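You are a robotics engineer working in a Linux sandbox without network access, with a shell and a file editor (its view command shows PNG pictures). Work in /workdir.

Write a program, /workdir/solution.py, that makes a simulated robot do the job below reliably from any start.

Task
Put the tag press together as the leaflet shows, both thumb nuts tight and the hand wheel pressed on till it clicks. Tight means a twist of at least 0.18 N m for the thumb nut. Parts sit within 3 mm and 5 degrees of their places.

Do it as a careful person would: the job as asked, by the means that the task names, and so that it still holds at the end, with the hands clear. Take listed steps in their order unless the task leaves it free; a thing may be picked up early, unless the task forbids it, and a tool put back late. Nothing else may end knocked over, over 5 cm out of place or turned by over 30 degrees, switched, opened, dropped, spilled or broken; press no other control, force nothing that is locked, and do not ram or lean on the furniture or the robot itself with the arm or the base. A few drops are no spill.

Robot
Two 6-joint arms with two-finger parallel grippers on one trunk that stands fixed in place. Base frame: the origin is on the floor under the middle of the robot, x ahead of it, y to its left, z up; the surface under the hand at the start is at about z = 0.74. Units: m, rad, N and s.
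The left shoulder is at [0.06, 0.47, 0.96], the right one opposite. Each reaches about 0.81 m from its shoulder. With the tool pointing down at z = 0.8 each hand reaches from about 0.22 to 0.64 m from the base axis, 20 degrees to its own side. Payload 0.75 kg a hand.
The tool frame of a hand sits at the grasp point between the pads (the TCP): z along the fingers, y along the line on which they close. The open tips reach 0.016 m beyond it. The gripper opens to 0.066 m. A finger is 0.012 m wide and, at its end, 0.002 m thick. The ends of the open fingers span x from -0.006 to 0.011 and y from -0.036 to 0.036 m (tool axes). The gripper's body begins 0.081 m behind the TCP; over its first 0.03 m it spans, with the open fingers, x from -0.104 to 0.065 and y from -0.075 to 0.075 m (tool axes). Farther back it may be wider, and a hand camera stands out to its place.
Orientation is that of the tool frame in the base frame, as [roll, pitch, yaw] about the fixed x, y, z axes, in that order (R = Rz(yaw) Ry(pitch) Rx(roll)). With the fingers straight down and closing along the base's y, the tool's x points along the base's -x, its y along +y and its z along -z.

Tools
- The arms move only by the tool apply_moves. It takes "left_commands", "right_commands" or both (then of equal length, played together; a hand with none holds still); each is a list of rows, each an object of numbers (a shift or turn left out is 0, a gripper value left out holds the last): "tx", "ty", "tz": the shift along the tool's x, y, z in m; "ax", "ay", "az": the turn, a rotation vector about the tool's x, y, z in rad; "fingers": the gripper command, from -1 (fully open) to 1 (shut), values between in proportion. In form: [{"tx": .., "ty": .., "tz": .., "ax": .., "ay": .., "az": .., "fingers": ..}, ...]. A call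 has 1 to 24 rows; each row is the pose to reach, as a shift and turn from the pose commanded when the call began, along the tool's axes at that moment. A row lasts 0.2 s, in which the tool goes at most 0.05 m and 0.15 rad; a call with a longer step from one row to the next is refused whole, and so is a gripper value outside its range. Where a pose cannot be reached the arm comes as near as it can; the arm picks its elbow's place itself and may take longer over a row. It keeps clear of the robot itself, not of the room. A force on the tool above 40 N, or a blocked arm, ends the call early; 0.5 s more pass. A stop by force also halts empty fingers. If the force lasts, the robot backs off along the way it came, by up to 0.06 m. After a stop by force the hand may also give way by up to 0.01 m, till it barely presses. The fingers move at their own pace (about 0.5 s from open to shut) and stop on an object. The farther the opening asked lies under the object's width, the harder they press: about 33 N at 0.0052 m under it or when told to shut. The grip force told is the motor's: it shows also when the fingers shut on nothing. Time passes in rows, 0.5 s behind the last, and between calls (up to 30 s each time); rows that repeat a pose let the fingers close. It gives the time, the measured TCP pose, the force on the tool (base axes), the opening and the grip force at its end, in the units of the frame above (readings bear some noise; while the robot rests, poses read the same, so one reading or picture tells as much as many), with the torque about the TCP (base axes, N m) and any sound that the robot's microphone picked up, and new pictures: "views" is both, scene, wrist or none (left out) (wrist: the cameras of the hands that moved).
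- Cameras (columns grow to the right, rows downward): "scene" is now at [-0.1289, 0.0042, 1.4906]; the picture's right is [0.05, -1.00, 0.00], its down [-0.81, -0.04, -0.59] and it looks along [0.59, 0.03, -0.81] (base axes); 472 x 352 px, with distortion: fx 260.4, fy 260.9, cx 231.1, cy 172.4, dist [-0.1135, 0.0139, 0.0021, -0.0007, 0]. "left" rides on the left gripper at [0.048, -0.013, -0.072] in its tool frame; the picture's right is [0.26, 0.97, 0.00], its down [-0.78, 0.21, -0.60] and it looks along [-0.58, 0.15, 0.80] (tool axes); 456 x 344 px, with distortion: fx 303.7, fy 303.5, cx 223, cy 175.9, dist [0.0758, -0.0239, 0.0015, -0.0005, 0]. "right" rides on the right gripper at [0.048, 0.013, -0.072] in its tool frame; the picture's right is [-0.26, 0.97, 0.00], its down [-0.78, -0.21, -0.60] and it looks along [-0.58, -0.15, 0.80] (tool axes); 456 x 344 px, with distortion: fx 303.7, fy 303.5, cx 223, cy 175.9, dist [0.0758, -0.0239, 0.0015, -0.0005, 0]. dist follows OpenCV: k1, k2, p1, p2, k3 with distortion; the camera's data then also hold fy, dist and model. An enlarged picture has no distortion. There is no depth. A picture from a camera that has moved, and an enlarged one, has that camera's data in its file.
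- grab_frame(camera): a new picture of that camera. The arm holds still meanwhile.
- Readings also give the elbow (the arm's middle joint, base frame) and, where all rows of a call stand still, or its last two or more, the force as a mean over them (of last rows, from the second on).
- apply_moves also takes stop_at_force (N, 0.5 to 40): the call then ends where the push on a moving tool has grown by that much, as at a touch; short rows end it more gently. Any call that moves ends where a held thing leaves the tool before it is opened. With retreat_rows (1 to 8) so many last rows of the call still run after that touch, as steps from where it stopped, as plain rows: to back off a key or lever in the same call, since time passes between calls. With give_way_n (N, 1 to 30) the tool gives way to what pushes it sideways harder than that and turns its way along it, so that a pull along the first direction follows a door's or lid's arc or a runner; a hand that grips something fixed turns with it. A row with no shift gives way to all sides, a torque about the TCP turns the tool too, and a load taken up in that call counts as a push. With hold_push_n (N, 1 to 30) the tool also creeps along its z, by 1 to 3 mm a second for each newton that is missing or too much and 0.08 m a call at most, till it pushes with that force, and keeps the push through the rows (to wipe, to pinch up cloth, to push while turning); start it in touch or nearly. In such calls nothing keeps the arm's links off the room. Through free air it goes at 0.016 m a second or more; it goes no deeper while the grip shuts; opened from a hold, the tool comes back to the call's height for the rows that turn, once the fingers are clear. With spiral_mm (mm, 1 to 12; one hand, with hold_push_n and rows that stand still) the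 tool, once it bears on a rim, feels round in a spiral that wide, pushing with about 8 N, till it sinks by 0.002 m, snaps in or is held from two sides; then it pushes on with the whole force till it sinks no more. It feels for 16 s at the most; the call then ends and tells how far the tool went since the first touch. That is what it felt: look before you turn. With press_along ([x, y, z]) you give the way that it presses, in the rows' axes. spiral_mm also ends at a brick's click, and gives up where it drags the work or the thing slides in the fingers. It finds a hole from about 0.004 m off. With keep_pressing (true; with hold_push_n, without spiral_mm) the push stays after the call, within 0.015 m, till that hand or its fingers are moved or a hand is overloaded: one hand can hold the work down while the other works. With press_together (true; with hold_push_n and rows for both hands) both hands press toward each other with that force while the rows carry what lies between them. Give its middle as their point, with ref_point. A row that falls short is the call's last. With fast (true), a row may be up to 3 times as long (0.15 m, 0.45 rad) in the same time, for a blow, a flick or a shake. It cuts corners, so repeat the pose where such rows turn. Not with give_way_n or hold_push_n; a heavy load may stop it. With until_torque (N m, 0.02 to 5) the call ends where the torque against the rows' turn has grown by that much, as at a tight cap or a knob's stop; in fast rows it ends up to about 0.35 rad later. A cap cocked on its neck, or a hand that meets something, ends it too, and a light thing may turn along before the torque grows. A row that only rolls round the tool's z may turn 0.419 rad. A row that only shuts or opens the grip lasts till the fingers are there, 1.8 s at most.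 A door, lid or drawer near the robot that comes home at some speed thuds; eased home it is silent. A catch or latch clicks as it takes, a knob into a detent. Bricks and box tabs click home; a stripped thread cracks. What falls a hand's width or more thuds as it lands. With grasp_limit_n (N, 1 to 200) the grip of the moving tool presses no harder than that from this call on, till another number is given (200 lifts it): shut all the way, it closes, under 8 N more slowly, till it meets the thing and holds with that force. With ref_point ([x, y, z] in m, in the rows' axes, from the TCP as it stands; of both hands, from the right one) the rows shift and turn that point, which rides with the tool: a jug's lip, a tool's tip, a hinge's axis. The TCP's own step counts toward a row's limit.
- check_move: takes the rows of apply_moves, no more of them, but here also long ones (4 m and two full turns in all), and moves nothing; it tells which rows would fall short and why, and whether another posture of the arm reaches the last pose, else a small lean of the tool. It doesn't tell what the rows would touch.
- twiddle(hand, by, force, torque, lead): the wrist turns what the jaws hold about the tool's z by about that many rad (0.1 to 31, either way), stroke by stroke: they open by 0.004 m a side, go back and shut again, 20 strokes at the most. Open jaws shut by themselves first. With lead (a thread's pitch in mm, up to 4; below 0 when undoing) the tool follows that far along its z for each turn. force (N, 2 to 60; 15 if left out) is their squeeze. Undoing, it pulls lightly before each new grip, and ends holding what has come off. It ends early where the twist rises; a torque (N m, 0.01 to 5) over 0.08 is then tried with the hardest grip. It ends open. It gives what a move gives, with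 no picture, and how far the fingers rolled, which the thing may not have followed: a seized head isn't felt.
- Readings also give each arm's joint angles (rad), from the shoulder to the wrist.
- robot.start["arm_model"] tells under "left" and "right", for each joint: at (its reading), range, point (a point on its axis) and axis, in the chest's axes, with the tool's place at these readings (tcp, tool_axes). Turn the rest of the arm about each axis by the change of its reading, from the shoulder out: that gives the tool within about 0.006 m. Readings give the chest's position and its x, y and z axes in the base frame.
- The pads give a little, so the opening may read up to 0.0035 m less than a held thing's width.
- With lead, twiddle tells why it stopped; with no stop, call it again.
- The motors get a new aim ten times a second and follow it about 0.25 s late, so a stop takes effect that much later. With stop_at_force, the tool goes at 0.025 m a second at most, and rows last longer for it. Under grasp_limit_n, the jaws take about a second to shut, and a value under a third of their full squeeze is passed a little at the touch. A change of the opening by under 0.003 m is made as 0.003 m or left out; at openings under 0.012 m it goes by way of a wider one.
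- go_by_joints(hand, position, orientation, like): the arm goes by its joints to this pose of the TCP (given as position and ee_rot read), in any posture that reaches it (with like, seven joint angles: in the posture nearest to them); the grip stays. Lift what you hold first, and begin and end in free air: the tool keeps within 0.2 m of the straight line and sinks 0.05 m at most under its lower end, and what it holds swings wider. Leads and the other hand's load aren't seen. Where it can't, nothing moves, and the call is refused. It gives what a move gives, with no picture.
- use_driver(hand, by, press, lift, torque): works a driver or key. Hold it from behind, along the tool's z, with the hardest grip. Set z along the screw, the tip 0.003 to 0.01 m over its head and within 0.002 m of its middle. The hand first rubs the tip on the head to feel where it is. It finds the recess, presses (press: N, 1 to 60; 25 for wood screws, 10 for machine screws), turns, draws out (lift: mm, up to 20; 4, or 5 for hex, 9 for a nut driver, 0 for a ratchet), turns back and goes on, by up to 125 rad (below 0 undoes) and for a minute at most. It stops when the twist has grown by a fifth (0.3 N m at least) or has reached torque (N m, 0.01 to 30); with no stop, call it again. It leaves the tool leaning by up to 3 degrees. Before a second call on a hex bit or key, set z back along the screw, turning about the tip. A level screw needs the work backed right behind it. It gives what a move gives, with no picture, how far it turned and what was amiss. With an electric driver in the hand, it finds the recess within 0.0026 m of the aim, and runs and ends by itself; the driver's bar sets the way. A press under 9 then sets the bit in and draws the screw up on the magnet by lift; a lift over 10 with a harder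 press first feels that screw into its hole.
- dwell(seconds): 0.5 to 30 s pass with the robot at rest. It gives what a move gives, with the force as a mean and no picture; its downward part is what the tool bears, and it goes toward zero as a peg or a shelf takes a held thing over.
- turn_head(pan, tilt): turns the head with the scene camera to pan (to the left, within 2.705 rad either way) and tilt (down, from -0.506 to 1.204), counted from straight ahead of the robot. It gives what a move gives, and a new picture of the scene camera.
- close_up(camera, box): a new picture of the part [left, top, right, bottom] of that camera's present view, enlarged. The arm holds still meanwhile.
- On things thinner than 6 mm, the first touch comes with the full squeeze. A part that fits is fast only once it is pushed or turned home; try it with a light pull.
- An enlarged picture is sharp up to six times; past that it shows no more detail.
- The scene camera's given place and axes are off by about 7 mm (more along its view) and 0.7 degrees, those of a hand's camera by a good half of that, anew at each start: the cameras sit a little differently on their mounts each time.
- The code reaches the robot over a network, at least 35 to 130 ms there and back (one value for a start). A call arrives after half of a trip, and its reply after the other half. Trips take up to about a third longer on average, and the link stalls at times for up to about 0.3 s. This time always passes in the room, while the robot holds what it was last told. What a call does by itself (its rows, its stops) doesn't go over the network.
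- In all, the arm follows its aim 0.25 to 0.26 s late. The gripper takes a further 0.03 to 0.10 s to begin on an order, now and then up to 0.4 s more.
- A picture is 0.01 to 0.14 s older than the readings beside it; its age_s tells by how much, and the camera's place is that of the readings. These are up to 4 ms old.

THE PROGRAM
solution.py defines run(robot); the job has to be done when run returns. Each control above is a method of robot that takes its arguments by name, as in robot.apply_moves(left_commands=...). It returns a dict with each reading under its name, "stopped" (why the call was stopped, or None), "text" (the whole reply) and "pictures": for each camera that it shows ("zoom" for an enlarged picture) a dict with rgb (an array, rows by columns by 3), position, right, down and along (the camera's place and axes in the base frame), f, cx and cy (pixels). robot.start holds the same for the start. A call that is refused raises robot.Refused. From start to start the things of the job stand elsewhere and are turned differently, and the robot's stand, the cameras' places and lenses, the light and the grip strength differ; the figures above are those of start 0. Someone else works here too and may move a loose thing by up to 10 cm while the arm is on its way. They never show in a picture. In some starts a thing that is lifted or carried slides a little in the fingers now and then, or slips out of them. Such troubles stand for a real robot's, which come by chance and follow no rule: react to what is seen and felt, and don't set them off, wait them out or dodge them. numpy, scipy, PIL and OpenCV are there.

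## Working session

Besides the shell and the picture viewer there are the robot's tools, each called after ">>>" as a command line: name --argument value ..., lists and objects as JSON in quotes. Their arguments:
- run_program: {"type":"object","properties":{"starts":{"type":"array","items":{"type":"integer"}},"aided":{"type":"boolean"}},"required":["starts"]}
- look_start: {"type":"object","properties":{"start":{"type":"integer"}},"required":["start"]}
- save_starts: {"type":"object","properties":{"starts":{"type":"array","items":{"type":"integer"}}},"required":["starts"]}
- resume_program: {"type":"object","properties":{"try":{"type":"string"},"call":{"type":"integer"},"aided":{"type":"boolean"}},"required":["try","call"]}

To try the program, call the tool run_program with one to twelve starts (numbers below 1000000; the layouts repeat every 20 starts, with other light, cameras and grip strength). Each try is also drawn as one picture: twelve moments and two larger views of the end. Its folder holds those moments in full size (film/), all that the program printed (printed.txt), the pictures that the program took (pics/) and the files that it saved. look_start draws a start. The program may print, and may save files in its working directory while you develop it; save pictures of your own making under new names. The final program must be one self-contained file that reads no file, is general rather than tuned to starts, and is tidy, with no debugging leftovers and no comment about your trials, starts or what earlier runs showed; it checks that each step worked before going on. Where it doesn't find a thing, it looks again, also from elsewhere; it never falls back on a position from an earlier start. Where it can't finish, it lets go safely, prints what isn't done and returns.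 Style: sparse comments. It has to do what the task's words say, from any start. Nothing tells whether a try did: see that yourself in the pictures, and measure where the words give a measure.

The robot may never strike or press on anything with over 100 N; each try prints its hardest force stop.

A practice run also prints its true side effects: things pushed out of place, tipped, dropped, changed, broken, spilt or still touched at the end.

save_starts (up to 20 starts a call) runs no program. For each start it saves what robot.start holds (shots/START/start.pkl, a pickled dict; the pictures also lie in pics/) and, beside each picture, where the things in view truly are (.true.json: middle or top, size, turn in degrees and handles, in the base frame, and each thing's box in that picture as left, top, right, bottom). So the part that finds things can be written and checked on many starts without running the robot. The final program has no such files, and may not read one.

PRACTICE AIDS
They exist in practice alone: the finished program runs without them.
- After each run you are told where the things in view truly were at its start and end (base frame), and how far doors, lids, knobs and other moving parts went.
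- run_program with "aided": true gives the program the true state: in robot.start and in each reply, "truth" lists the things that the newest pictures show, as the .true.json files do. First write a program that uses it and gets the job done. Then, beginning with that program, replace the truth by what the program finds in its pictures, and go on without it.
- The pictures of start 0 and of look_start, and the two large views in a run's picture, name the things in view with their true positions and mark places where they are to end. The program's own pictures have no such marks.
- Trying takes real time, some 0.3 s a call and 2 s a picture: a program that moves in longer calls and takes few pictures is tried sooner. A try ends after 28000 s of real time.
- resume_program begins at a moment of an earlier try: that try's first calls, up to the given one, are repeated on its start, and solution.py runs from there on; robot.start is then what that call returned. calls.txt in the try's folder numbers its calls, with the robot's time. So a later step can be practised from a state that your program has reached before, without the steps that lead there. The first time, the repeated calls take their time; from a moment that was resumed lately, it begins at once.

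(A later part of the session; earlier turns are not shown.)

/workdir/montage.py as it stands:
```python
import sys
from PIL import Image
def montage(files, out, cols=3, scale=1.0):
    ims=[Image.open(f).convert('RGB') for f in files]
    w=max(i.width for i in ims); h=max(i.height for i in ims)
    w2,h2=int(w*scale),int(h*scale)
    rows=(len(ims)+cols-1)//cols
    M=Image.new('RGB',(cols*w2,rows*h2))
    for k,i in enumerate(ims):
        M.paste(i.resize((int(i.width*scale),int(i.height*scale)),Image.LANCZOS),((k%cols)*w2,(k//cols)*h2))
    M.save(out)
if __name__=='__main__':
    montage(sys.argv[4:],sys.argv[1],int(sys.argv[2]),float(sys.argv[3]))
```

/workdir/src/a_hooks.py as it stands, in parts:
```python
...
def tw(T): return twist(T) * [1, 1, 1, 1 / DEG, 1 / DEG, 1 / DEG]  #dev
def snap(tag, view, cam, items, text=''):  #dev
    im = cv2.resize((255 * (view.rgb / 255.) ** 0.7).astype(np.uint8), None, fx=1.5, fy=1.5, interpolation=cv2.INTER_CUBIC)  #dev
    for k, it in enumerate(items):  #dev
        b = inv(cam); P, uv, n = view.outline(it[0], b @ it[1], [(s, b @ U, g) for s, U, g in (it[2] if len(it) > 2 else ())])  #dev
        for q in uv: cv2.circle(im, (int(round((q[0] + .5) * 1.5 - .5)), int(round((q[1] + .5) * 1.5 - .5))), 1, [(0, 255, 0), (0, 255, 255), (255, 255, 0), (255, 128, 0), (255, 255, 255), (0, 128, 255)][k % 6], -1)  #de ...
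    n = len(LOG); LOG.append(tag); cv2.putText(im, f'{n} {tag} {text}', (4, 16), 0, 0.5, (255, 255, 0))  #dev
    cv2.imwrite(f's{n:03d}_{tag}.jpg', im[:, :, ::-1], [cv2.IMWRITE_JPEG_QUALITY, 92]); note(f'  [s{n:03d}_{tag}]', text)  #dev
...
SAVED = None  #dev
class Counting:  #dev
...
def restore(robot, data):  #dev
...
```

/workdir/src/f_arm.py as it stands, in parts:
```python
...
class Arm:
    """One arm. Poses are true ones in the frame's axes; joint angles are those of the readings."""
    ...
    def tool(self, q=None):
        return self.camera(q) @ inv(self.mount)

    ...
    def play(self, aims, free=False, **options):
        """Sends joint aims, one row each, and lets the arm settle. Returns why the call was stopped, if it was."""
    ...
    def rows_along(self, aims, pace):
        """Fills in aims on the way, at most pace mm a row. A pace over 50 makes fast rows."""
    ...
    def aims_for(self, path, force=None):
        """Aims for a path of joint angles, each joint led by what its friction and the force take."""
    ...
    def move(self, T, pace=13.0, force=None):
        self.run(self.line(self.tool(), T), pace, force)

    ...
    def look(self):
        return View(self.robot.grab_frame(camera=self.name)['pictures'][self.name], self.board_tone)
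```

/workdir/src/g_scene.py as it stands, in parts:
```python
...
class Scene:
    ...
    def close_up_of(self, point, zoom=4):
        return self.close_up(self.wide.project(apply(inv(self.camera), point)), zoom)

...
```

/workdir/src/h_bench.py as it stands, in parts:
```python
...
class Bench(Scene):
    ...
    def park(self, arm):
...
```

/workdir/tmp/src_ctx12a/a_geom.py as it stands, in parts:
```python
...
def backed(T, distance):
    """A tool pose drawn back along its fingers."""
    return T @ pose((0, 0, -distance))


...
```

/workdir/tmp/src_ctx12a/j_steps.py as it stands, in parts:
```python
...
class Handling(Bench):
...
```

View /workdir/tmp/a.png

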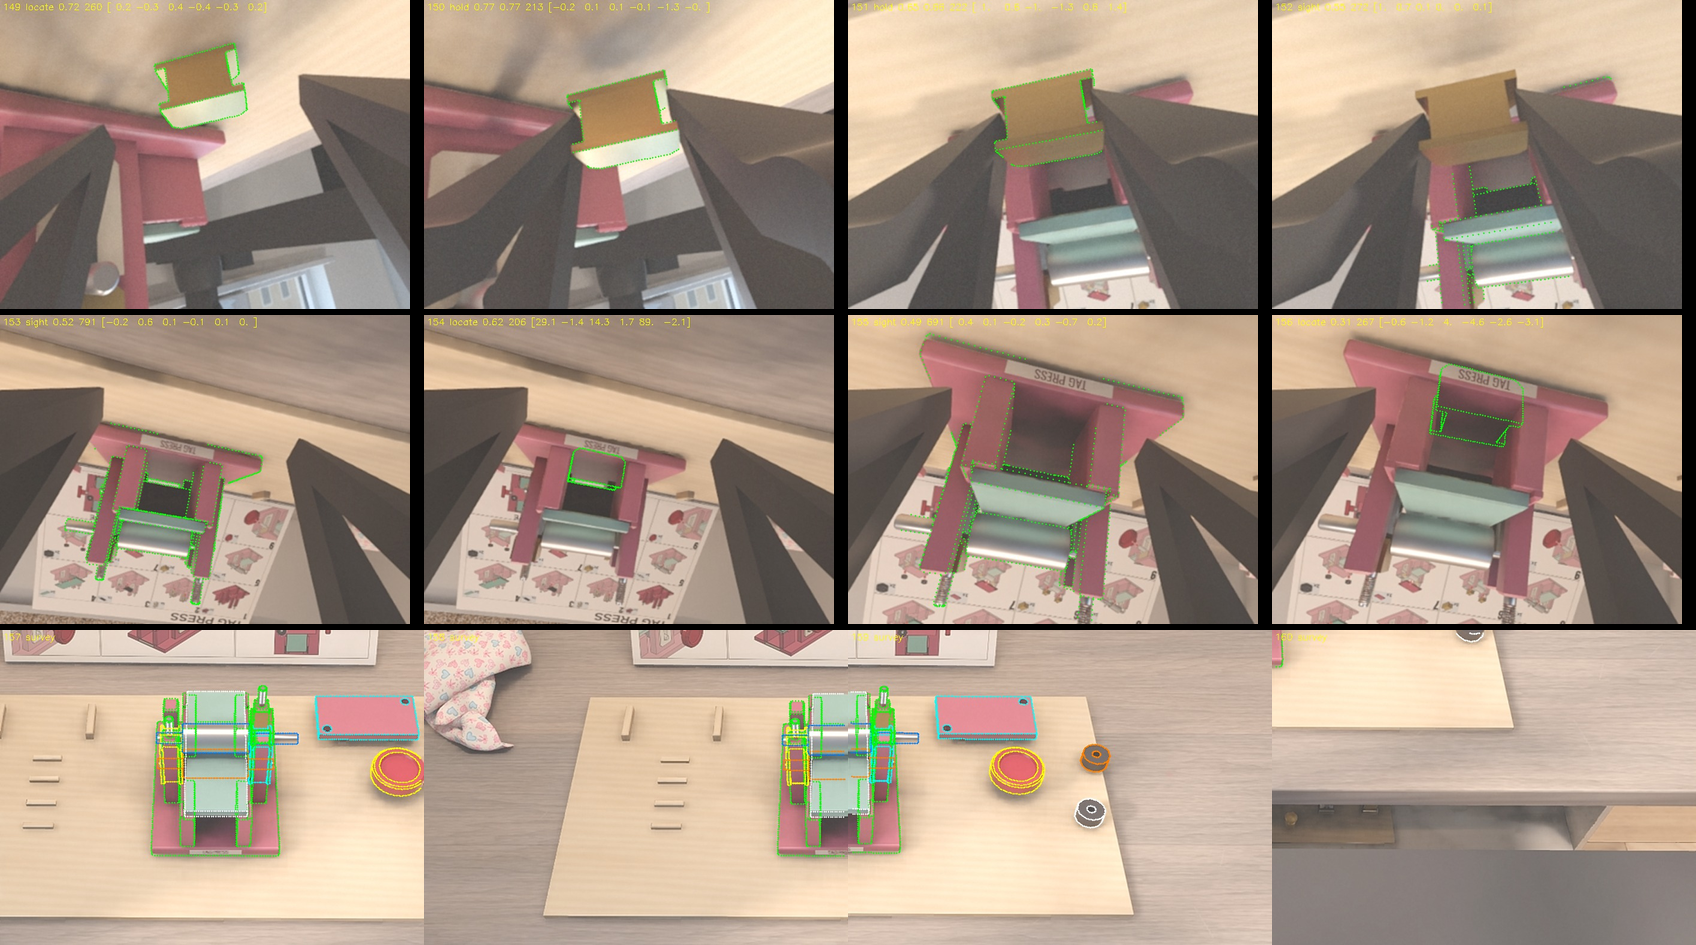

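```bash
cd /workdir; sed -n 355,376p runs/058_start86/calls.txt; cat resume.sh; cat build.sh; grep -n "#dev" src/k_job.py | cut -c1-220 | tail -12; grep -n -A12 "def block_shape" src/d_shapes.py; grep -n -A10 "^BLOCK = " src/d_zkinds.py
```

```text
355 709.4 s apply_moves
356 711.6 s apply_moves
357 713.0 s apply_moves
358 715.2 s apply_moves
359 715.3 s grab_frame
360 719.5 s apply_moves
361 724.9 s apply_moves
362 727.9 s apply_moves
363 728.0 s grab_frame
364 730.2 s apply_moves
365 731.6 s apply_moves
366 733.0 s apply_moves
367 734.6 s apply_moves
368 736.9 s apply_moves
369 739.3 s apply_moves
370 750.6 s apply_moves
371 755.3 s apply_moves
372 755.4 s close_up
373 755.7 s grab_frame
374 765.8 s apply_moves
375 765.9 s grab_frame
376 767.5 s apply_moves
#!/bin/bash
# resume.sh RUN N [extra.py]
cd /workdir; d=$(ls -d runs/$1* | head -1)
python3 -c "
import base64,zlib;print('SAVED = zlib.decompress(base64.b64decode(%r))  #dev'%base64.b64encode(zlib.compress(open('$d/ckpt_$2.pkl','rb').read())))" > tmp/saved.py
./build.sh tmp/saved.py $3; echo $d
#!/bin/bash
# build.sh            -> dev build from the start
# build.sh extra.py.. -> dev build + extra files (may redefine run / SAVED)
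# build.sh final      -> stripped build
cd /workdir
if [ "$1" = final ]; then cat src/[a-y]_*.py | grep -v '#dev$' > solution.py; else cat src/[a-y]_*.py "$@" > solution.py; fi
python3 -m py_compile solution.py
148:            note('  felt', reading - friction)  #dev
152:        note('pull', most, friction, tw(arm.tool() @ inv(start))[5], arm.width, arm.force, said(arm))  #dev
162:        note('SWEEP', arm.name, sweep / DEG, tw(first @ grip))  #dev
191:        note('NUT', tight, tw(nut.T))  #dev
216:        note('brace', tw(T), tw(inv(T) @ arm.tool()), arm.force)  #dev
232:                note('  press', slant, dg(offset(arm.tool(), start)), arm.force, (other.tool() - braced)[:3, 3], arm.reply.get(f'{other.name}_mean force'))  #dev
297:                checkpoint(self); note('=====', step[0])  #dev
300:                note('TROUBLE', trouble, '' if isinstance(trouble, Trouble) else traceback.format_exc())  #dev
307:        checkpoint(self)  #dev
313:                note('TROUBLE', trouble, '' if isinstance(trouble, Trouble) else traceback.format_exc())  #dev
319:    robot = Counting(robot)  #dev
320:    if SAVED: return restore(robot, SAVED).work()  #dev
103:BLOCK = Kind(
104-    'brass block', Shape(slider_solids(9.5, 9.5), pitch=1), BRASS, HALF_TURN, ANY_FACE,
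105-    grips([((0, 0, 4), 0), ((0, 0, 8), 0.3), ((0, 0, 10.5), 0.8), ((-7, 0, 9), 0.8)], EY, -EZ, 20.4, TILTS)
106-    + grips([((6, 0, -2), 1)], EY, -EX, 20.4, range(-20, 71, 10))
107-    + grips([((0, 3, 3.5), 1), ((0, 3, -3.5), 1)], EX, -EY, 32, range(-55, 56, 10)),
108-    seats=[pose((0, 43 * j, REST + 22 + SHAFT + 9.5)) for j in SIDES], rims=[20.5, 9])
109-BRIDGE = Kind(
110-    'bridge', plate_shape(28, 52, PURPLISH, [STUD, -STUD]), PINK, HALF_TURN, [UPRIGHT, ON_SIDE, UPSIDE_DOWN],
111-    grips([((0, y, z), -y / 40 + z / 10) for y in (0, -12, -24) for z in (2, 7)] + [((0, y, 7), 2) for y in (-36, -46)],
112-          EX, -EZ, 56, TILTS)
113-    + grips([((0, y, -7), 1) for y in (-20, -38)], EX, EZ, 56, range(-60, 61, 10)),
```

```bash
cd /workdir; cat > exp/watch.py <<'E'
_letgo = Handling.let_go
_play = Arm.play
WATCH = []
def let_go(self, arm, T):
    WATCH.append(self)
    def pic(tag):
        snap('w', self.close_up_of((-130, 0, 20), 4), self.camera, [], tag); snap('w', arm.look(), np.eye(4), [], f'{tag} {tw(arm.tool()).round(0)} {arm.width:.1f}')
    pic('before')
    _letgo(self, arm, T); pic('open')
    arm.move(backed(arm.tool(), 30), 7); pic('backed')
    def run(path, pace, force=None):
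        rows = arm.rows_along(arm.aims_for(path, force), pace)
        for k in range(0, 6, 2):
            arm.play(rows[k:k + 2], True); pic(f'row {k + 2} of {len(rows)}')
        raise SystemExit
    arm.run = run
    self.park(arm)
Handling.let_go = let_go
_run = run
def run(robot):
    try: _run(robot)
    except SystemExit: pass
E
./resume.sh 058_start86 345 exp/watch.py
```

```text
runs/058_start86
```

>>> resume_program --try "058_start86" --call 345

```text
start 86: the program ran to its end; ended at 815 s after 69 calls; force stops 0; side effects: none; picture: runs/059_start86/film.png
truly, at the start (base frame, m): forked bearing middle [0.395, 0.115, 0.772], turned -90.0 degrees; brass pressure block middle [0.363, -0.023, 0.755], turned 87.0 degrees; forked bearing middle [0.382, 0.057, 0.772], turned 178.0 degrees; brass pressure block middle [0.368, -0.24, 0.755], turned -159.0 degrees; black roller middle [0.465, 0.165, 0.76], turned 0.0 degrees; steel roller middle [0.525, 0.155, 0.76], turned 1.0 degrees; press bed plate middle [0.59, 0.172, 0.76], turned 0.0 degrees; press bridge middle [0.588, -0.17, 0.76], turned -90.0 degrees; thumb nut middle [0.533, -0.281, 0.754], turned 18.0 degrees; thumb nut middle [0.459, -0.264, 0.754], turned 29.0 degrees; hand wheel middle [0.506, -0.194, 0.76], turned -16.0 degrees; tag press frame middle [0.5, -0.01, 0.807], turned -90.0 degrees; tag press board middle [0.49, -0.01, 0.748], turned -90.0 degrees
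truly, at the end (base frame, m): forked bearing middle [0.501, 0.033, 0.796], turned -90.0 degrees; brass pressure block middle [0.5, -0.053, 0.835], turned 91.0 degrees; forked bearing middle [0.5, -0.053, 0.796], turned 89.0 degrees; brass pressure block middle [0.379, -0.009, 0.756], turned -23.0 degrees; black roller middle [0.5, -0.011, 0.785], turned 180.0 degrees; steel roller middle [0.501, -0.021, 0.821], turned 0.0 degrees; press bed plate middle [0.501, -0.01, 0.803], turned 90.0 degrees; press bridge middle [0.588, -0.17, 0.76], turned -90.0 degrees; thumb nut middle [0.533, -0.281, 0.754], turned 18.0 degrees; thumb nut middle [0.459, -0.264, 0.754], turned 29.0 degrees; hand wheel middle [0.506, -0.194, 0.76], turned -16.0 degrees; tag press frame middle [0.501, -0.01, 0.807], turned -90.0 degrees; tag press board middle [0.49, -0.01, 0.748], turned -90.0 degrees; tag press leaflet middle [0.784, 0.018, 0.873], turned -90.0 degrees
```

```bash
cd /workdir; cat runs/059_start86/notes.txt | cut -c1-150 | tail -32; python3 montage.py tmp/a.png 4 0.6 runs/059_start86/s*_w.jpg
```

```text
track 0.56 1676 [ 0.53 -0.28 -0.   -0.    0.   -0.04]
  [s019_sight] 0.50 412 [-0.5 -1.6 -0.1  0.4  0.1 -0.2]
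  locate 0.73 252 other 0.74 274 True
  lying 0.70 0.74 [ 0.06  0.01 -0.05 -0.51 -0.68 -0.36]
  ways [(np.float64(0.72), np.float64(-0.0)), (np.float64(0.566), np.float64(0.0))]
  [s020_locate] 0.72 253 [-0.1  0.7 -0.2  1.5  1.1 -0. ]
travel right [ -16.39 -117.04   43.81 -149.9    56.2    48.9 ] height 100
  [s021_sight] 0.56 241 [ 0.6  0.1  0.7  0.4 -0.2 -0.3]
  lying 0.69 0.70 [-0.01  0.01 -0.04 -0.25 -0.3  -0.01]
  [s022_locate] 0.69 291 [ 0.1 -0.2  0.3 -0.4 -0.3 -0.2]
  approach [ 1.31 -0.3  -1.68  0.15  0.28 -0.26] [1.97 0.36 2.38]
GRASP brass block miss [ 1.31 -0.3  -1.68  0.15  0.28 -0.26] after [ 1.39  0.19 -1.12  0.33 -0.24  0.04] width 31.20 32 28.70
  [s023_hold] 0.77 0.77 214 [-0.3 -0.1  0.4  0.  -0.1  0.2]
travel right [-129.94    0.08   41.76   -0.2   144.88   -0.05] height 120
  [s024_hold] 0.37 0.70 217 [ 0.8  0.2  1.7 -0.3  0.4 -0.2]
  [s025_sight] 0.53 283 [ 0.2  0.8  0.1  0.  -0.1  0.2]
    feed 4.50 False [ 1.01 -0.04  4.63 -0.15 -0.4   0.09] [-2.51 -7.51  3.17]
    feed -2.50 False [ 0.9   0.01  0.61 -0.06 -0.28 -0.24] [ -4.66 -11.07   6.34]
    feed -2.50 True [ 1.12  0.86  0.32  0.18 -0.39 -0.3 ] [-3.39 -7.68 12.88]
  [s026_w] before
  [s027_w] before [-129.    1.   24.    1.  144.   -0.] 31.2
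  [s028_w] open
  [s029_w] open [-129.    1.   24.    1.  144.    0.] 43.3
  [s030_w] backed
  [s031_w] backed [-146.    5.   53.    1.  143.    1.] 43.3
travel right [-231.81 -410.33  253.22    3.5   179.54   -0.41] height 0
  [s032_w] row 2 of 16
  [s033_w] row 2 of 16 [-126.  -24.   79.    3.  145.   -2.] 43.3
  [s034_w] row 4 of 16
  [s035_w] row 4 of 16 [-96. -94. 124.   5. 149.  -9.] 43.3
  [s036_w] row 6 of 16
  [s037_w] row 6 of 16 [ -88. -166.  166.    7.  154.  -14.] 43.3
```

View /workdir/tmp/a.png

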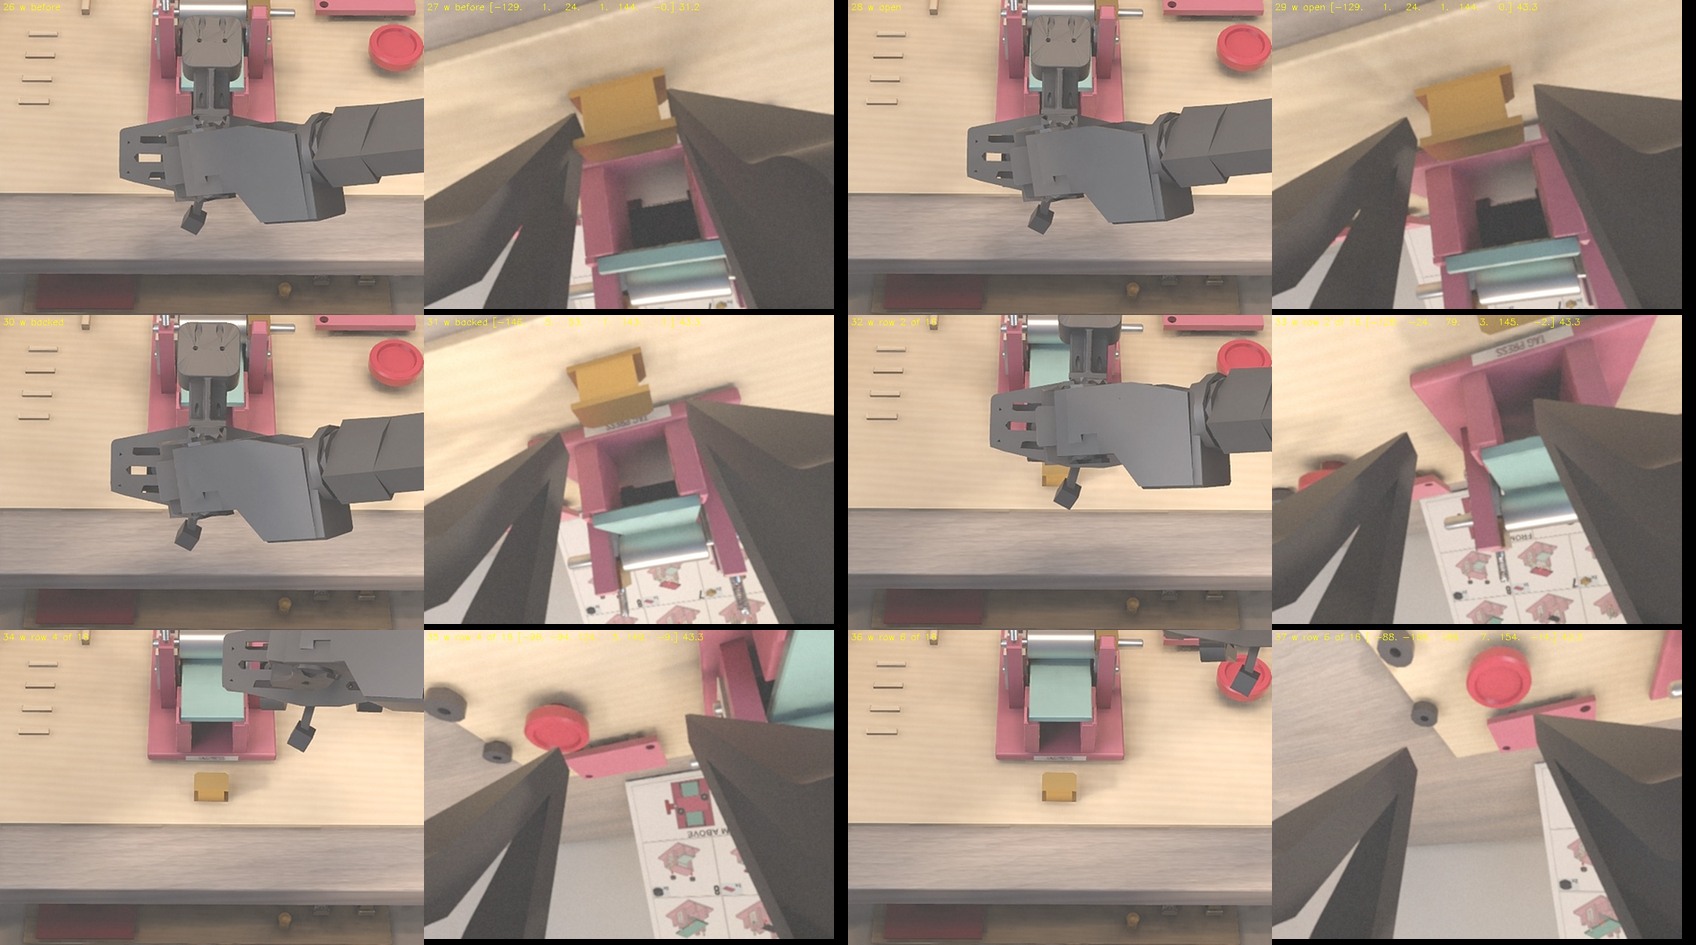

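```bash
cd /workdir; cat > exp/watch2.py <<'E'
def run(robot):
    robot = Counting(robot)
    self = restore(robot, SAVED)
    arm = self.arms[1]
    def pic(tag):
        snap('w', self.close_up_of((-130, 0, 20), 4), self.camera, [], tag); snap('w', arm.look(), np.eye(4), [], f'{tag} {tw(arm.tool()).round(0)} {arm.width:.1f}')
    pic('start')
    def run(path, pace, force=None):
        rows = arm.rows_along(arm.aims_for(path, force), pace)
        for k in range(0, 5):
            arm.play(rows[k:k + 1], True); pic(f'row {k + 1} of {len(rows)}')
    arm.run = run
    self.park(arm)
E
./resume.sh 058_start86 369 exp/watch2.py
```

```text
runs/058_start86
```

>>> resume_program --try "058_start86" --call 369

```text
start 86: the program ran to its end; ended at 746 s after 17 calls; force stops 0; side effects: tp pad1 is still touched; picture: runs/060_start86/film.png
truly, at the start (base frame, m): forked bearing middle [0.395, 0.115, 0.772], turned -90.0 degrees; brass pressure block middle [0.363, -0.023, 0.755], turned 87.0 degrees; forked bearing middle [0.382, 0.057, 0.772], turned 178.0 degrees; brass pressure block middle [0.368, -0.24, 0.755], turned -159.0 degrees; black roller middle [0.465, 0.165, 0.76], turned 0.0 degrees; steel roller middle [0.525, 0.155, 0.76], turned 1.0 degrees; press bed plate middle [0.59, 0.172, 0.76], turned 0.0 degrees; press bridge middle [0.588, -0.17, 0.76], turned -90.0 degrees; thumb nut middle [0.533, -0.281, 0.754], turned 18.0 degrees; thumb nut middle [0.459, -0.264, 0.754], turned 29.0 degrees; hand wheel middle [0.506, -0.194, 0.76], turned -16.0 degrees; tag press frame middle [0.5, -0.01, 0.807], turned -90.0 degrees; tag press board middle [0.49, -0.01, 0.748], turned -90.0 degrees
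truly, at the end (base frame, m): forked bearing middle [0.501, 0.033, 0.796], turned -90.0 degrees; brass pressure block middle [0.5, -0.053, 0.835], turned 91.0 degrees; forked bearing middle [0.5, -0.053, 0.796], turned 89.0 degrees; brass pressure block middle [0.415, -0.134, 0.873], turned 36.0 degrees; black roller middle [0.5, -0.011, 0.785], turned 180.0 degrees; steel roller middle [0.501, -0.021, 0.821], turned 0.0 degrees; press bed plate middle [0.501, -0.01, 0.803], turned 90.0 degrees; press bridge middle [0.588, -0.17, 0.76], turned -90.0 degrees; thumb nut middle [0.534, -0.281, 0.754], turned 18.0 degrees; thumb nut middle [0.46, -0.264, 0.754], turned 29.0 degrees; hand wheel middle [0.506, -0.194, 0.76], turned -16.0 degrees; tag press frame middle [0.501, -0.01, 0.807], turned -90.0 degrees; tag press board middle [0.49, -0.01, 0.748], turned -90.0 degrees; tag press leaflet middle [0.784, 0.018, 0.873], turned -90.0 degrees
```

```bash
cd /workdir; cat runs/060_start86/notes.txt | cut -c1-150 | tail -16; python3 montage.py tmp/a.png 4 0.6 runs/060_start86/s*_w.jpg
```

```text
  [s000_w] start
  [s001_w] start [-142.    5.   50.   -0.  144.   -1.] 42.6
travel right [-231.55 -410.42  253.24    3.42  179.53   -0.39] height 0
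  [s002_w] row 1 of 16
  [s003_w] row 1 of 16 [-142.    5.   51.   -0.  144.   -1.] 42.6
  [s004_w] row 2 of 16
  [s005_w] row 2 of 16 [-124.  -26.   76.    1.  146.   -4.] 42.6
  [s006_w] row 3 of 16
  [s007_w] row 3 of 16 [-105.  -60.   95.    3.  148.   -8.] 42.6
  [s008_w] row 4 of 16
  [s009_w] row 4 of 16 [-97. -94. 120.   4. 150. -10.] 42.6
  [s010_w] row 5 of 16
  [s011_w] row 5 of 16 [ -90. -129.  139.    5.  153.  -13.] 42.6
```

View /workdir/tmp/a.png

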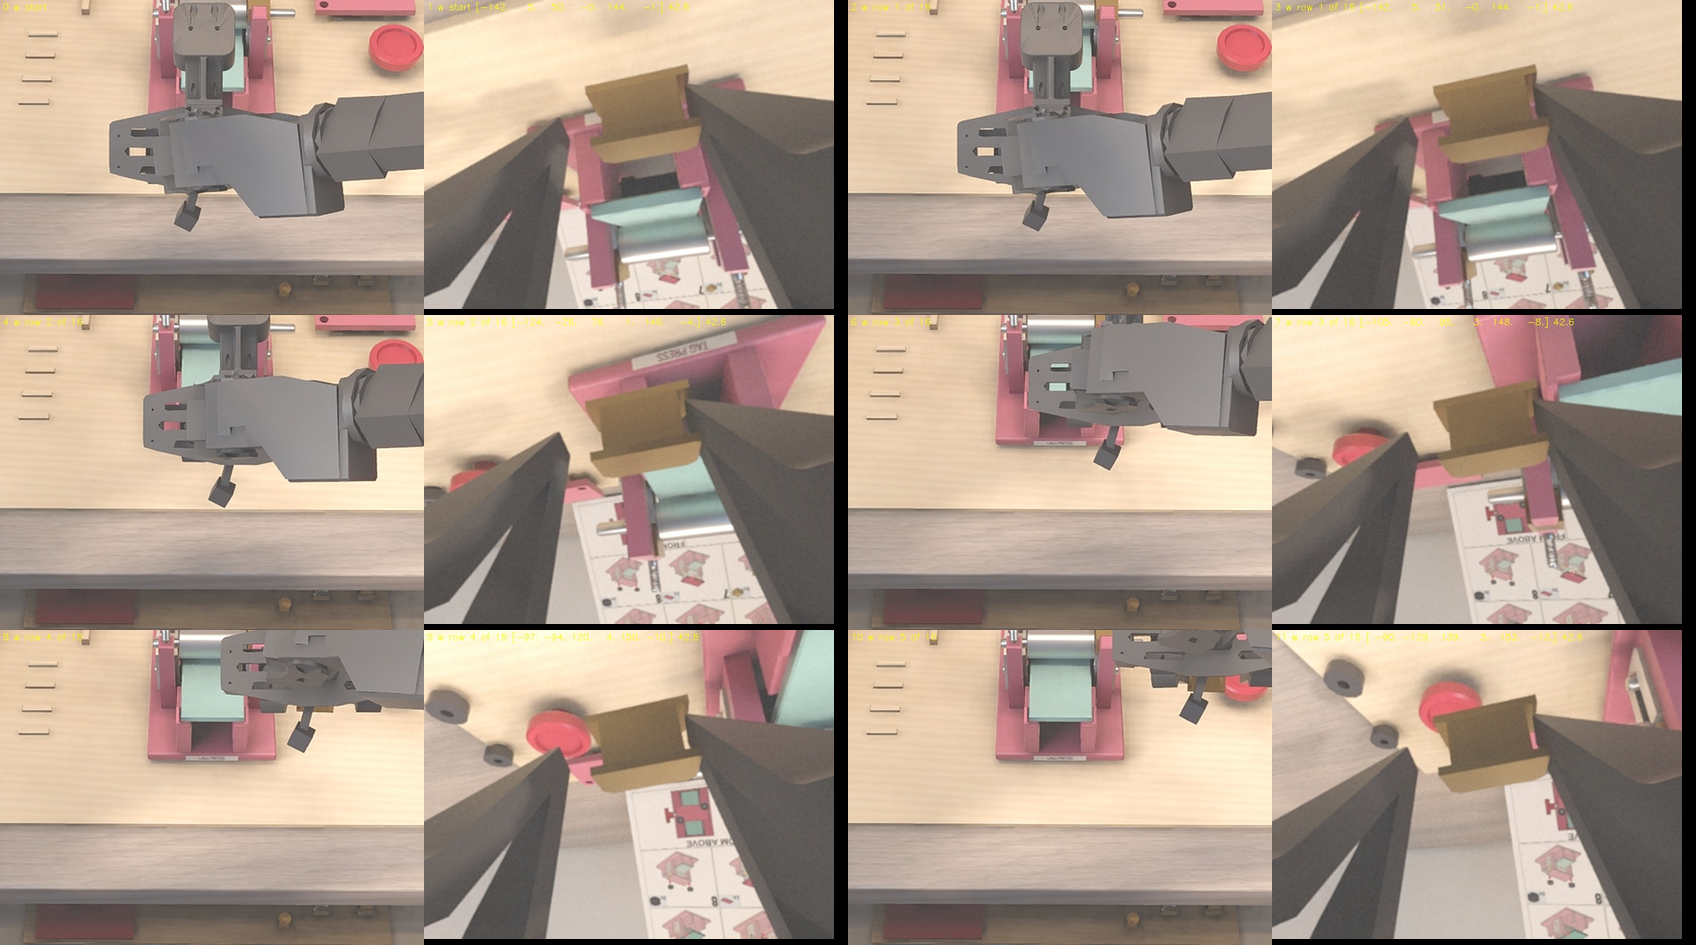

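```bash
cd /workdir; sed -n 1,47p src/d_shapes.py; sed -n 80,84p src/d_shapes.py; sed -n 76,102p src/d_zkinds.py; sed -n 175,214p src/i_plan.py | grep -v '#dev'; cat src/g_zfallen.py | grep -v '#dev'
```

```text
# ---------------------------------------------------------------- the things, as drawn in the leaflet

SIDES = (-1, 1)
TABLE_HEIGHT, BOARD_THICKNESS = 740.0, 6.0
POST_TOP, STUD_TOP, STUD = 100.0, 121.5, np.array([20.0, -43.0])
SILL, REST, SHAFT = 24.0, 53.0, 5.0


def frame_shape():
    arc = np.arange(4) * np.pi / 6
    solids = [Solid([(i * (82.8 + 1.8 * np.cos(u) * np.cos(v)), j * (59.8 + 1.8 * np.cos(u) * np.sin(v)),
                      6 + k * (4.2 + 1.8 * np.sin(u)))
                     for i in SIDES for j in SIDES for k in SIDES for u in arc for v in arc[::3]], 'smooth')]
    for j in SIDES:
        x, y = j * STUD
        solids += [box((-12.3, 12.3), (36 * j, 50 * j), (12, SILL)),
                   cylinder((x, y, POST_TOP), (x, y, STUD_TOP - 0.8), 3.8),
                   cylinder((x, y, STUD_TOP - 0.8), (x, y, STUD_TOP), 3.8, 3.0)]
        for i in SIDES:
            solids += [Solid([(i * x, j * y, z) for x in (12.3, 28) for y in (36, 50) for z in (12, 98.1)]
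                             + [(i * x, j * y, POST_TOP) for x in (13.7, 28) for y in (37.4, 48.6)]),
                       box((34.2 * i, 81.5 * i), (20.2 * j, 33.2 * j), (12, REST)),
                       box((62 * i, 81.5 * i), (29.4 * j, 33.2 * j), (REST, 55.6))]
    return Shape(solids, pitch=2.5)


def slider_solids(half, top):
    """What a bearing and a block have in common: a core up to top, and flanges with a lead-in below."""
    outline = (11, -half), (13, -half), (16, 3 - half), (16, half), (11, half)
    core = (10.8, -half), (12, 1.2 - half), (12, top)
    return ([Solid([(i * x, j * y, z) for x, z in outline for y in (7.3, 10.2)]) for i in SIDES for j in SIDES]
            + [box((-12, 12), (7.3 * j, 10.2 * j), (-half, top)) for j in SIDES]
            + [Solid([(i * x, y, z) for x, z in core for i in SIDES for y in (-7.3, 7.3)])])


def bearing_shape():
    prongs = [Solid([(i * x, y, z) for x in (5.2, 12) for y in (-10.2, 10.2) for z in (-16, 23.8)]
                    + [(i * x, y, 26) for x in (7.4, 12) for y in (-10.2, 10.2)]) for i in SIDES]
    return Shape(prongs + slider_solids(26, -16), pitch=1.5)


def roller_shape(reach):
    return Shape([cylinder((0, -31.7, 0), (0, 31.7, 0), 14), cylinder((0, 0.3 - reach, 0), (0, -31.7, 0), SHAFT),
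                  cylinder((0, 31.7, 0), (0, 56.7, 0), SHAFT)], pitch=1.5)

# ---------------------------------------------------------------- the hand

PAD, TIP = np.array([2.9, 0.0, 8.0]), np.array([2.9, 0.0, 16.0])
FULL_OPENING = 66.0

TWIST, FIRM_TWIST = 0.24, 0.33
RAILS = plinth(17, 16, 4)
GREY, STEEL = ((-0.23, -0.08, -0.11), (0.35, 0.05, 0.05)), ((-0.28, -0.09, -0.15), (0.45, 0.08, 0.09))
BLACK, BRASS = ((-0.78, -0.08, -0.19), (0.22, 0.07, 0.08)), ((-0.36, 0.13, 0.38), (0.35, 0.08, 0.15))
PINK, RED = ((-0.3, 0.53, -0.33), (0.35, 0.14, 0.08)), ((-0.43, 0.9, -0.31), (0.35, 0.2, 0.1))
TEAL = (-0.05, -0.37, -0.11), (0.3, 0.1, 0.07)
GREENISH, PURPLISH = (0, -5.5, 0), (0, 5.2, -5.2)

BEARING = Kind(
    'forked bearing', bearing_shape(), GREY, HALF_TURN, ANY_FACE,
    grips([((10, 0, 16), 0), ((-10, 0, 16), 0)], EY, -EZ, 20.4, TILTS)
    + grips([((9, 0, -14), 1)], EY, -EX, 20.4, TILTS)
    + grips([((0, 7, 12), 1.5), ((0, 7, -12), 1.5)], EX, -EY, 32, TILTS),
    seats=[pose((0, 43 * j, SILL + 26)) for j in SIDES], rims=[POST_TOP - SILL])
BLACK_ROLLER = Kind(
    'black roller', roller_shape(57), BLACK, [a @ b for a in turns(EY, 36) for b in HALF_TURN], [UPRIGHT],
    grips(ROLLER_GRIPS, EX, -EZ, 28, range(0, 56, 5)),
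    seats=[pose((0, 0, SILL + 10 + SHAFT))], rims=[66, 51, 42, 9], axis=EY, length=EY, stand=RAILS)
BED = Kind(
    'bed plate', plate_shape(78, 29, GREENISH), TEAL, HALF_TURN, [UPRIGHT],
    grips([((x, 0, 6), (-x - 35) / 30) for x in (-35, -45, -55)] + [((x, 0, 6), 2) for x in (0, -20, -67)],
          EY, -EZ, 58, TILTS),
    seats=[pose((0, 0, REST + 4))], rims=[48, 23, 3], length=EX, stand=plinth(55, 28, 10), lift=10)
STEEL_ROLLER = Kind(
    'steel roller', roller_shape(78), STEEL, turns(EY, 36), [UPRIGHT],
    grips(ROLLER_GRIPS, EX, -EZ, 28, range(-55, 56, 5)),
    seats=[pose((0, 0, REST + 22))], rims=[30, 15, 6], axis=EY, length=EY, stand=RAILS)
    P = P[np.unique(np.round(P / 12), axis=0, return_index=True)[1]]
    leans = [np.eye(3)] + [rot(axis * a * DEG) for axis in spin(EZ, np.arange(8) * 45 * DEG) @ EX for a in (20, 40, 55)]
    tools = np.array([pose(p, lean @ R @ DOWN) @ pose(-TIP) for p in P for lean in leans
                      for R in spin(EZ, np.arange(8) * 45 * DEG)]).reshape(-1, 4, 4)
    awkward = np.linalg.norm((tools @ pose(TIP) - part.T)[:, :2, 3], axis=1) / 15 + 3 * (1 + tools[:, 2, 2])
    for shift in clear_ways(bench, part)[:60:6] if len(tools) else []:
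        costs = np.array([np.maximum(arm.strain(raised(tools, 15)), arm.strain(pose(shift) @ tools))
                          + awkward + bench.misgiving(arm, tools) for arm in bench.arms])
        for a, k in zip(*np.unravel_index(np.argsort(costs, axis=None)[:400], costs.shape)):
            arm, T = bench.arms[a], tools[k]
            if np.isfinite(costs[a, k]) and all(min(bench.hand_gaps(arm, pose(s) @ T, 0, part)) > 2.5
                                                for s in (0 * shift, 15 * EZ, shift / 2, shift)):
                return arm, T, shift
    raise Trouble(f'the {part.kind.name} lies where no hand gets at it')


def best_sweep(bench, stud):
    """The longest easy stroke on a nut at this place: the hand, its grip, the nut's pose to begin with, the angle."""
    best = -np.inf, None
    turned = np.array([pose(stud) @ turn(EZ, -a * DEG) for a in range(0, 720, 10)])
    for arm in bench.arms:
        for tilt in range(-55, 56, 5):
            grip = Grip((0, 0, NUT_GRIP), FLATS, rot(FLATS * tilt * DEG) @ -EZ, 27).T
            tools = turned @ grip
            strain = np.maximum(arm.strain(tools), arm.strain(raised(tools, 10)))
            for k in np.nonzero(strain[:36] < 6)[0]:
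                if bench.gap(apply(raised(tools[k], NUT_HOME - stud[2]), arm.hand(NUT_OPENING)[3])) < 10:
                    strain[k::36] = np.inf
            doubt = bench.misgiving(arm, tools)
            smooth = np.abs(np.diff(arm.rough_joints(tools)[0], axis=0)).max(1) < 30 * DEG
            for first in range(36):
                for last in range(first + 6, first + 34, 3):
                    if not smooth[first:last].all() or strain[first:last + 1].max() > 6:
                        break
                    merit = np.log(last - first) - abs(tilt) / 60 - (strain[first:last + 1].max() + doubt[first]) / 8
                    if merit > best[0]:
                        best = merit, (arm, grip, turned[first], (last - first) * 10 * DEG)
    if best[1] is None:
        raise Trouble('no hand can turn the thumb nut')
    return best[1]


# ---------------------------------------------------------------- finding a part that fell on or beside the press

class Evidence:
    """How far several pictures speak for a part of one kind filling each point round the press."""
    LOW, STEP, SIZE = np.array([-150, -150, -14]), 4, (70, 76, 46)

    def __init__(self, scene, kind, shots):
        things = [(shape, T, 0.6) for shape, T in scene.things()]
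        self.scene, self.kind, self.shots = scene, kind, [(view, cam, hiding + things) for view, cam, hiding in shots]
        self.grid = self.LOW + self.STEP * np.indices(self.SIZE).reshape(3, -1).T
        votes = sum(self.votes_of(shot, *scene.foreground(plain)) for shot, plain in zip(self.shots, shots))
        for shape, T in scene.things() + [(BOARD, scene.board)]:
            P = apply(inv(T), self.grid)
            near = np.nonzero(((P > shape.low) & (P < shape.high)).all(1))[0]
            votes[near[shape.depth(P[near]) < -1]] = -3
        votes[self.grid[:, 2] < -BOARD_THICKNESS - 2] = -3
        self.votes = votes.reshape(self.SIZE)

    def votes_of(self, shot, tone, free):
        """Above 0 where the part's colour shows and nothing else accounts for it, below 0 for other colours."""
        view, cam, hiding = shot
        match = likeness(tone, self.kind.colour) ** 0.25
        vote = cv2.GaussianBlur(np.where(free, match, np.minimum(2.2 * match - 1, 0.1)), (0, 0), 1.5)
        C = apply(inv(cam), self.grid)
        uv = view.project(C)
        seen = np.nonzero(view.inside(uv) & (C[:, 2] > 30))[0]
        col, row = np.round(uv).astype(int).T
        for shape, T, grow in hiding:
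            behind = seen[view.cover(shape, inv(cam) @ T)[row[seen], col[seen]]]
            hidden = shape.hides(apply(inv(T), cam[:3, 3]), apply(inv(T), self.grid[behind]), grow)
            seen = np.setdiff1d(seen, behind[hidden], assume_unique=True)
        votes = np.zeros(len(self.grid))
        votes[seen] = vote[row[seen], col[seen]]
        return votes

    def mean(self, R, p, votes):
        """The mean vote over the part, for many poses at once."""
        P = self.kind.points[::len(self.kind.points) // 150 + 1] @ R.transpose(0, 2, 1) + p[:, None]
        return ndimage.map_coordinates(votes, np.moveaxis((P - self.LOW) / self.STEP, 2, 0), order=1, cval=-1).mean(1)

    def climb(self, flat, count=4000):
        """Lets many poses climb to where the votes are, freely or flat on the board. Returns them, the best first."""
        rng, turning, sliding = np.random.default_rng(0), 1, 1
        odds = np.maximum(ndimage.gaussian_filter(self.votes, 1), 0).ravel() ** 4 + 1e-12
        R = Rotation.from_quat(rng.normal(size=(count, 4))).as_matrix()
        p = rng.choice(self.grid, count, p=odds / odds.sum())
        p = p - (R @ rng.choice(self.kind.points, count)[..., None])[..., 0]
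        if flat:
            lies, turning, sliding = rng.choice(self.kind.lies, count), EZ, 1 - EZ
            R, p[:, 2] = spin(EZ, rng.uniform(0, 2 * np.pi, count)) @ lies[:, :3, :3], lies[:, 2, 3]
        for size, keep in ((8, 2000), (6, 1000), (4, 500), (2, 300), (1, 300)):
            votes = ndimage.gaussian_filter(self.votes, (size - 1) / 5)
            merit = self.mean(R, p, votes)
            for _ in range(24000 // len(p)):
                turned = Rotation.from_rotvec(rng.normal(size=p.shape) * turning * size * 2 * DEG).as_matrix() @ R
                moved = p + rng.normal(size=p.shape) * sliding * size
                new = self.mean(turned, moved, votes)
                better = new > merit
                R[better], p[better], merit[better] = turned[better], moved[better], new[better]
            best = np.argsort(-merit)[:keep]
            R, p = R[best], p[best]
        return map(pose, p, R)

    def likely_poses(self, flat, count):
        poses = []
        for T in self.climb(flat):
            apart = (offset(self.kind.nearest(T, U), U) / np.repeat([6, 12 * DEG], 3) for U in poses)
            if len(poses) < count and all(np.linalg.norm(x) > 1 for x in apart):
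                poses.append(T)
        return poses

    def fit(self, T, prior=spread(8, 12)):
        """Fits the part to the edges in all pictures; the fit counts only as far as the colours bear it out."""
        fit = refine(self.shots, self.kind.shape, T, prior, reaches=(10, 8, 6, 4, 3, 2))
        vote = self.mean(fit.T[None, :3, :3], fit.T[None, :3, 3], self.votes)[0]
        trust = np.clip(vote / 0.6, 0, 1) * min(fit.count / 500, 1) * self.scene.credit(self.kind, fit.T)
        fit.score = fit.score * trust + 0.012 * np.sign(fit.T[2, 2])
        return fit

    def best_pose(self):
        """The pose that suits both the colours and the edges, or None."""
        rng, score = np.random.default_rng(0), lambda fit: fit.score
        fits = [self.fit(T) for T in self.likely_poses(False, 24)]
        fits += [self.fit(T, spread((8, 8, 1), (2, 2, 12))) for T in self.likely_poses(True, 12)]
        best = max(fits, key=score)
        for _ in range(120):
            if 0.12 < best.score < 0.45:
                jump = rng.normal(size=6) * np.repeat([4, 20 * DEG], 3)
                best = max(best, self.fit(nudged(raised(best.T, -3), jump)), key=score)
        best = max(best, self.fit(best.T @ UPSIDE_DOWN), key=score)
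        if best.score < 0.33:
            return None
        return best.T @ UPSIDE_DOWN if self.kind is BED and best.T[2, 2] < 0 else best.T
```

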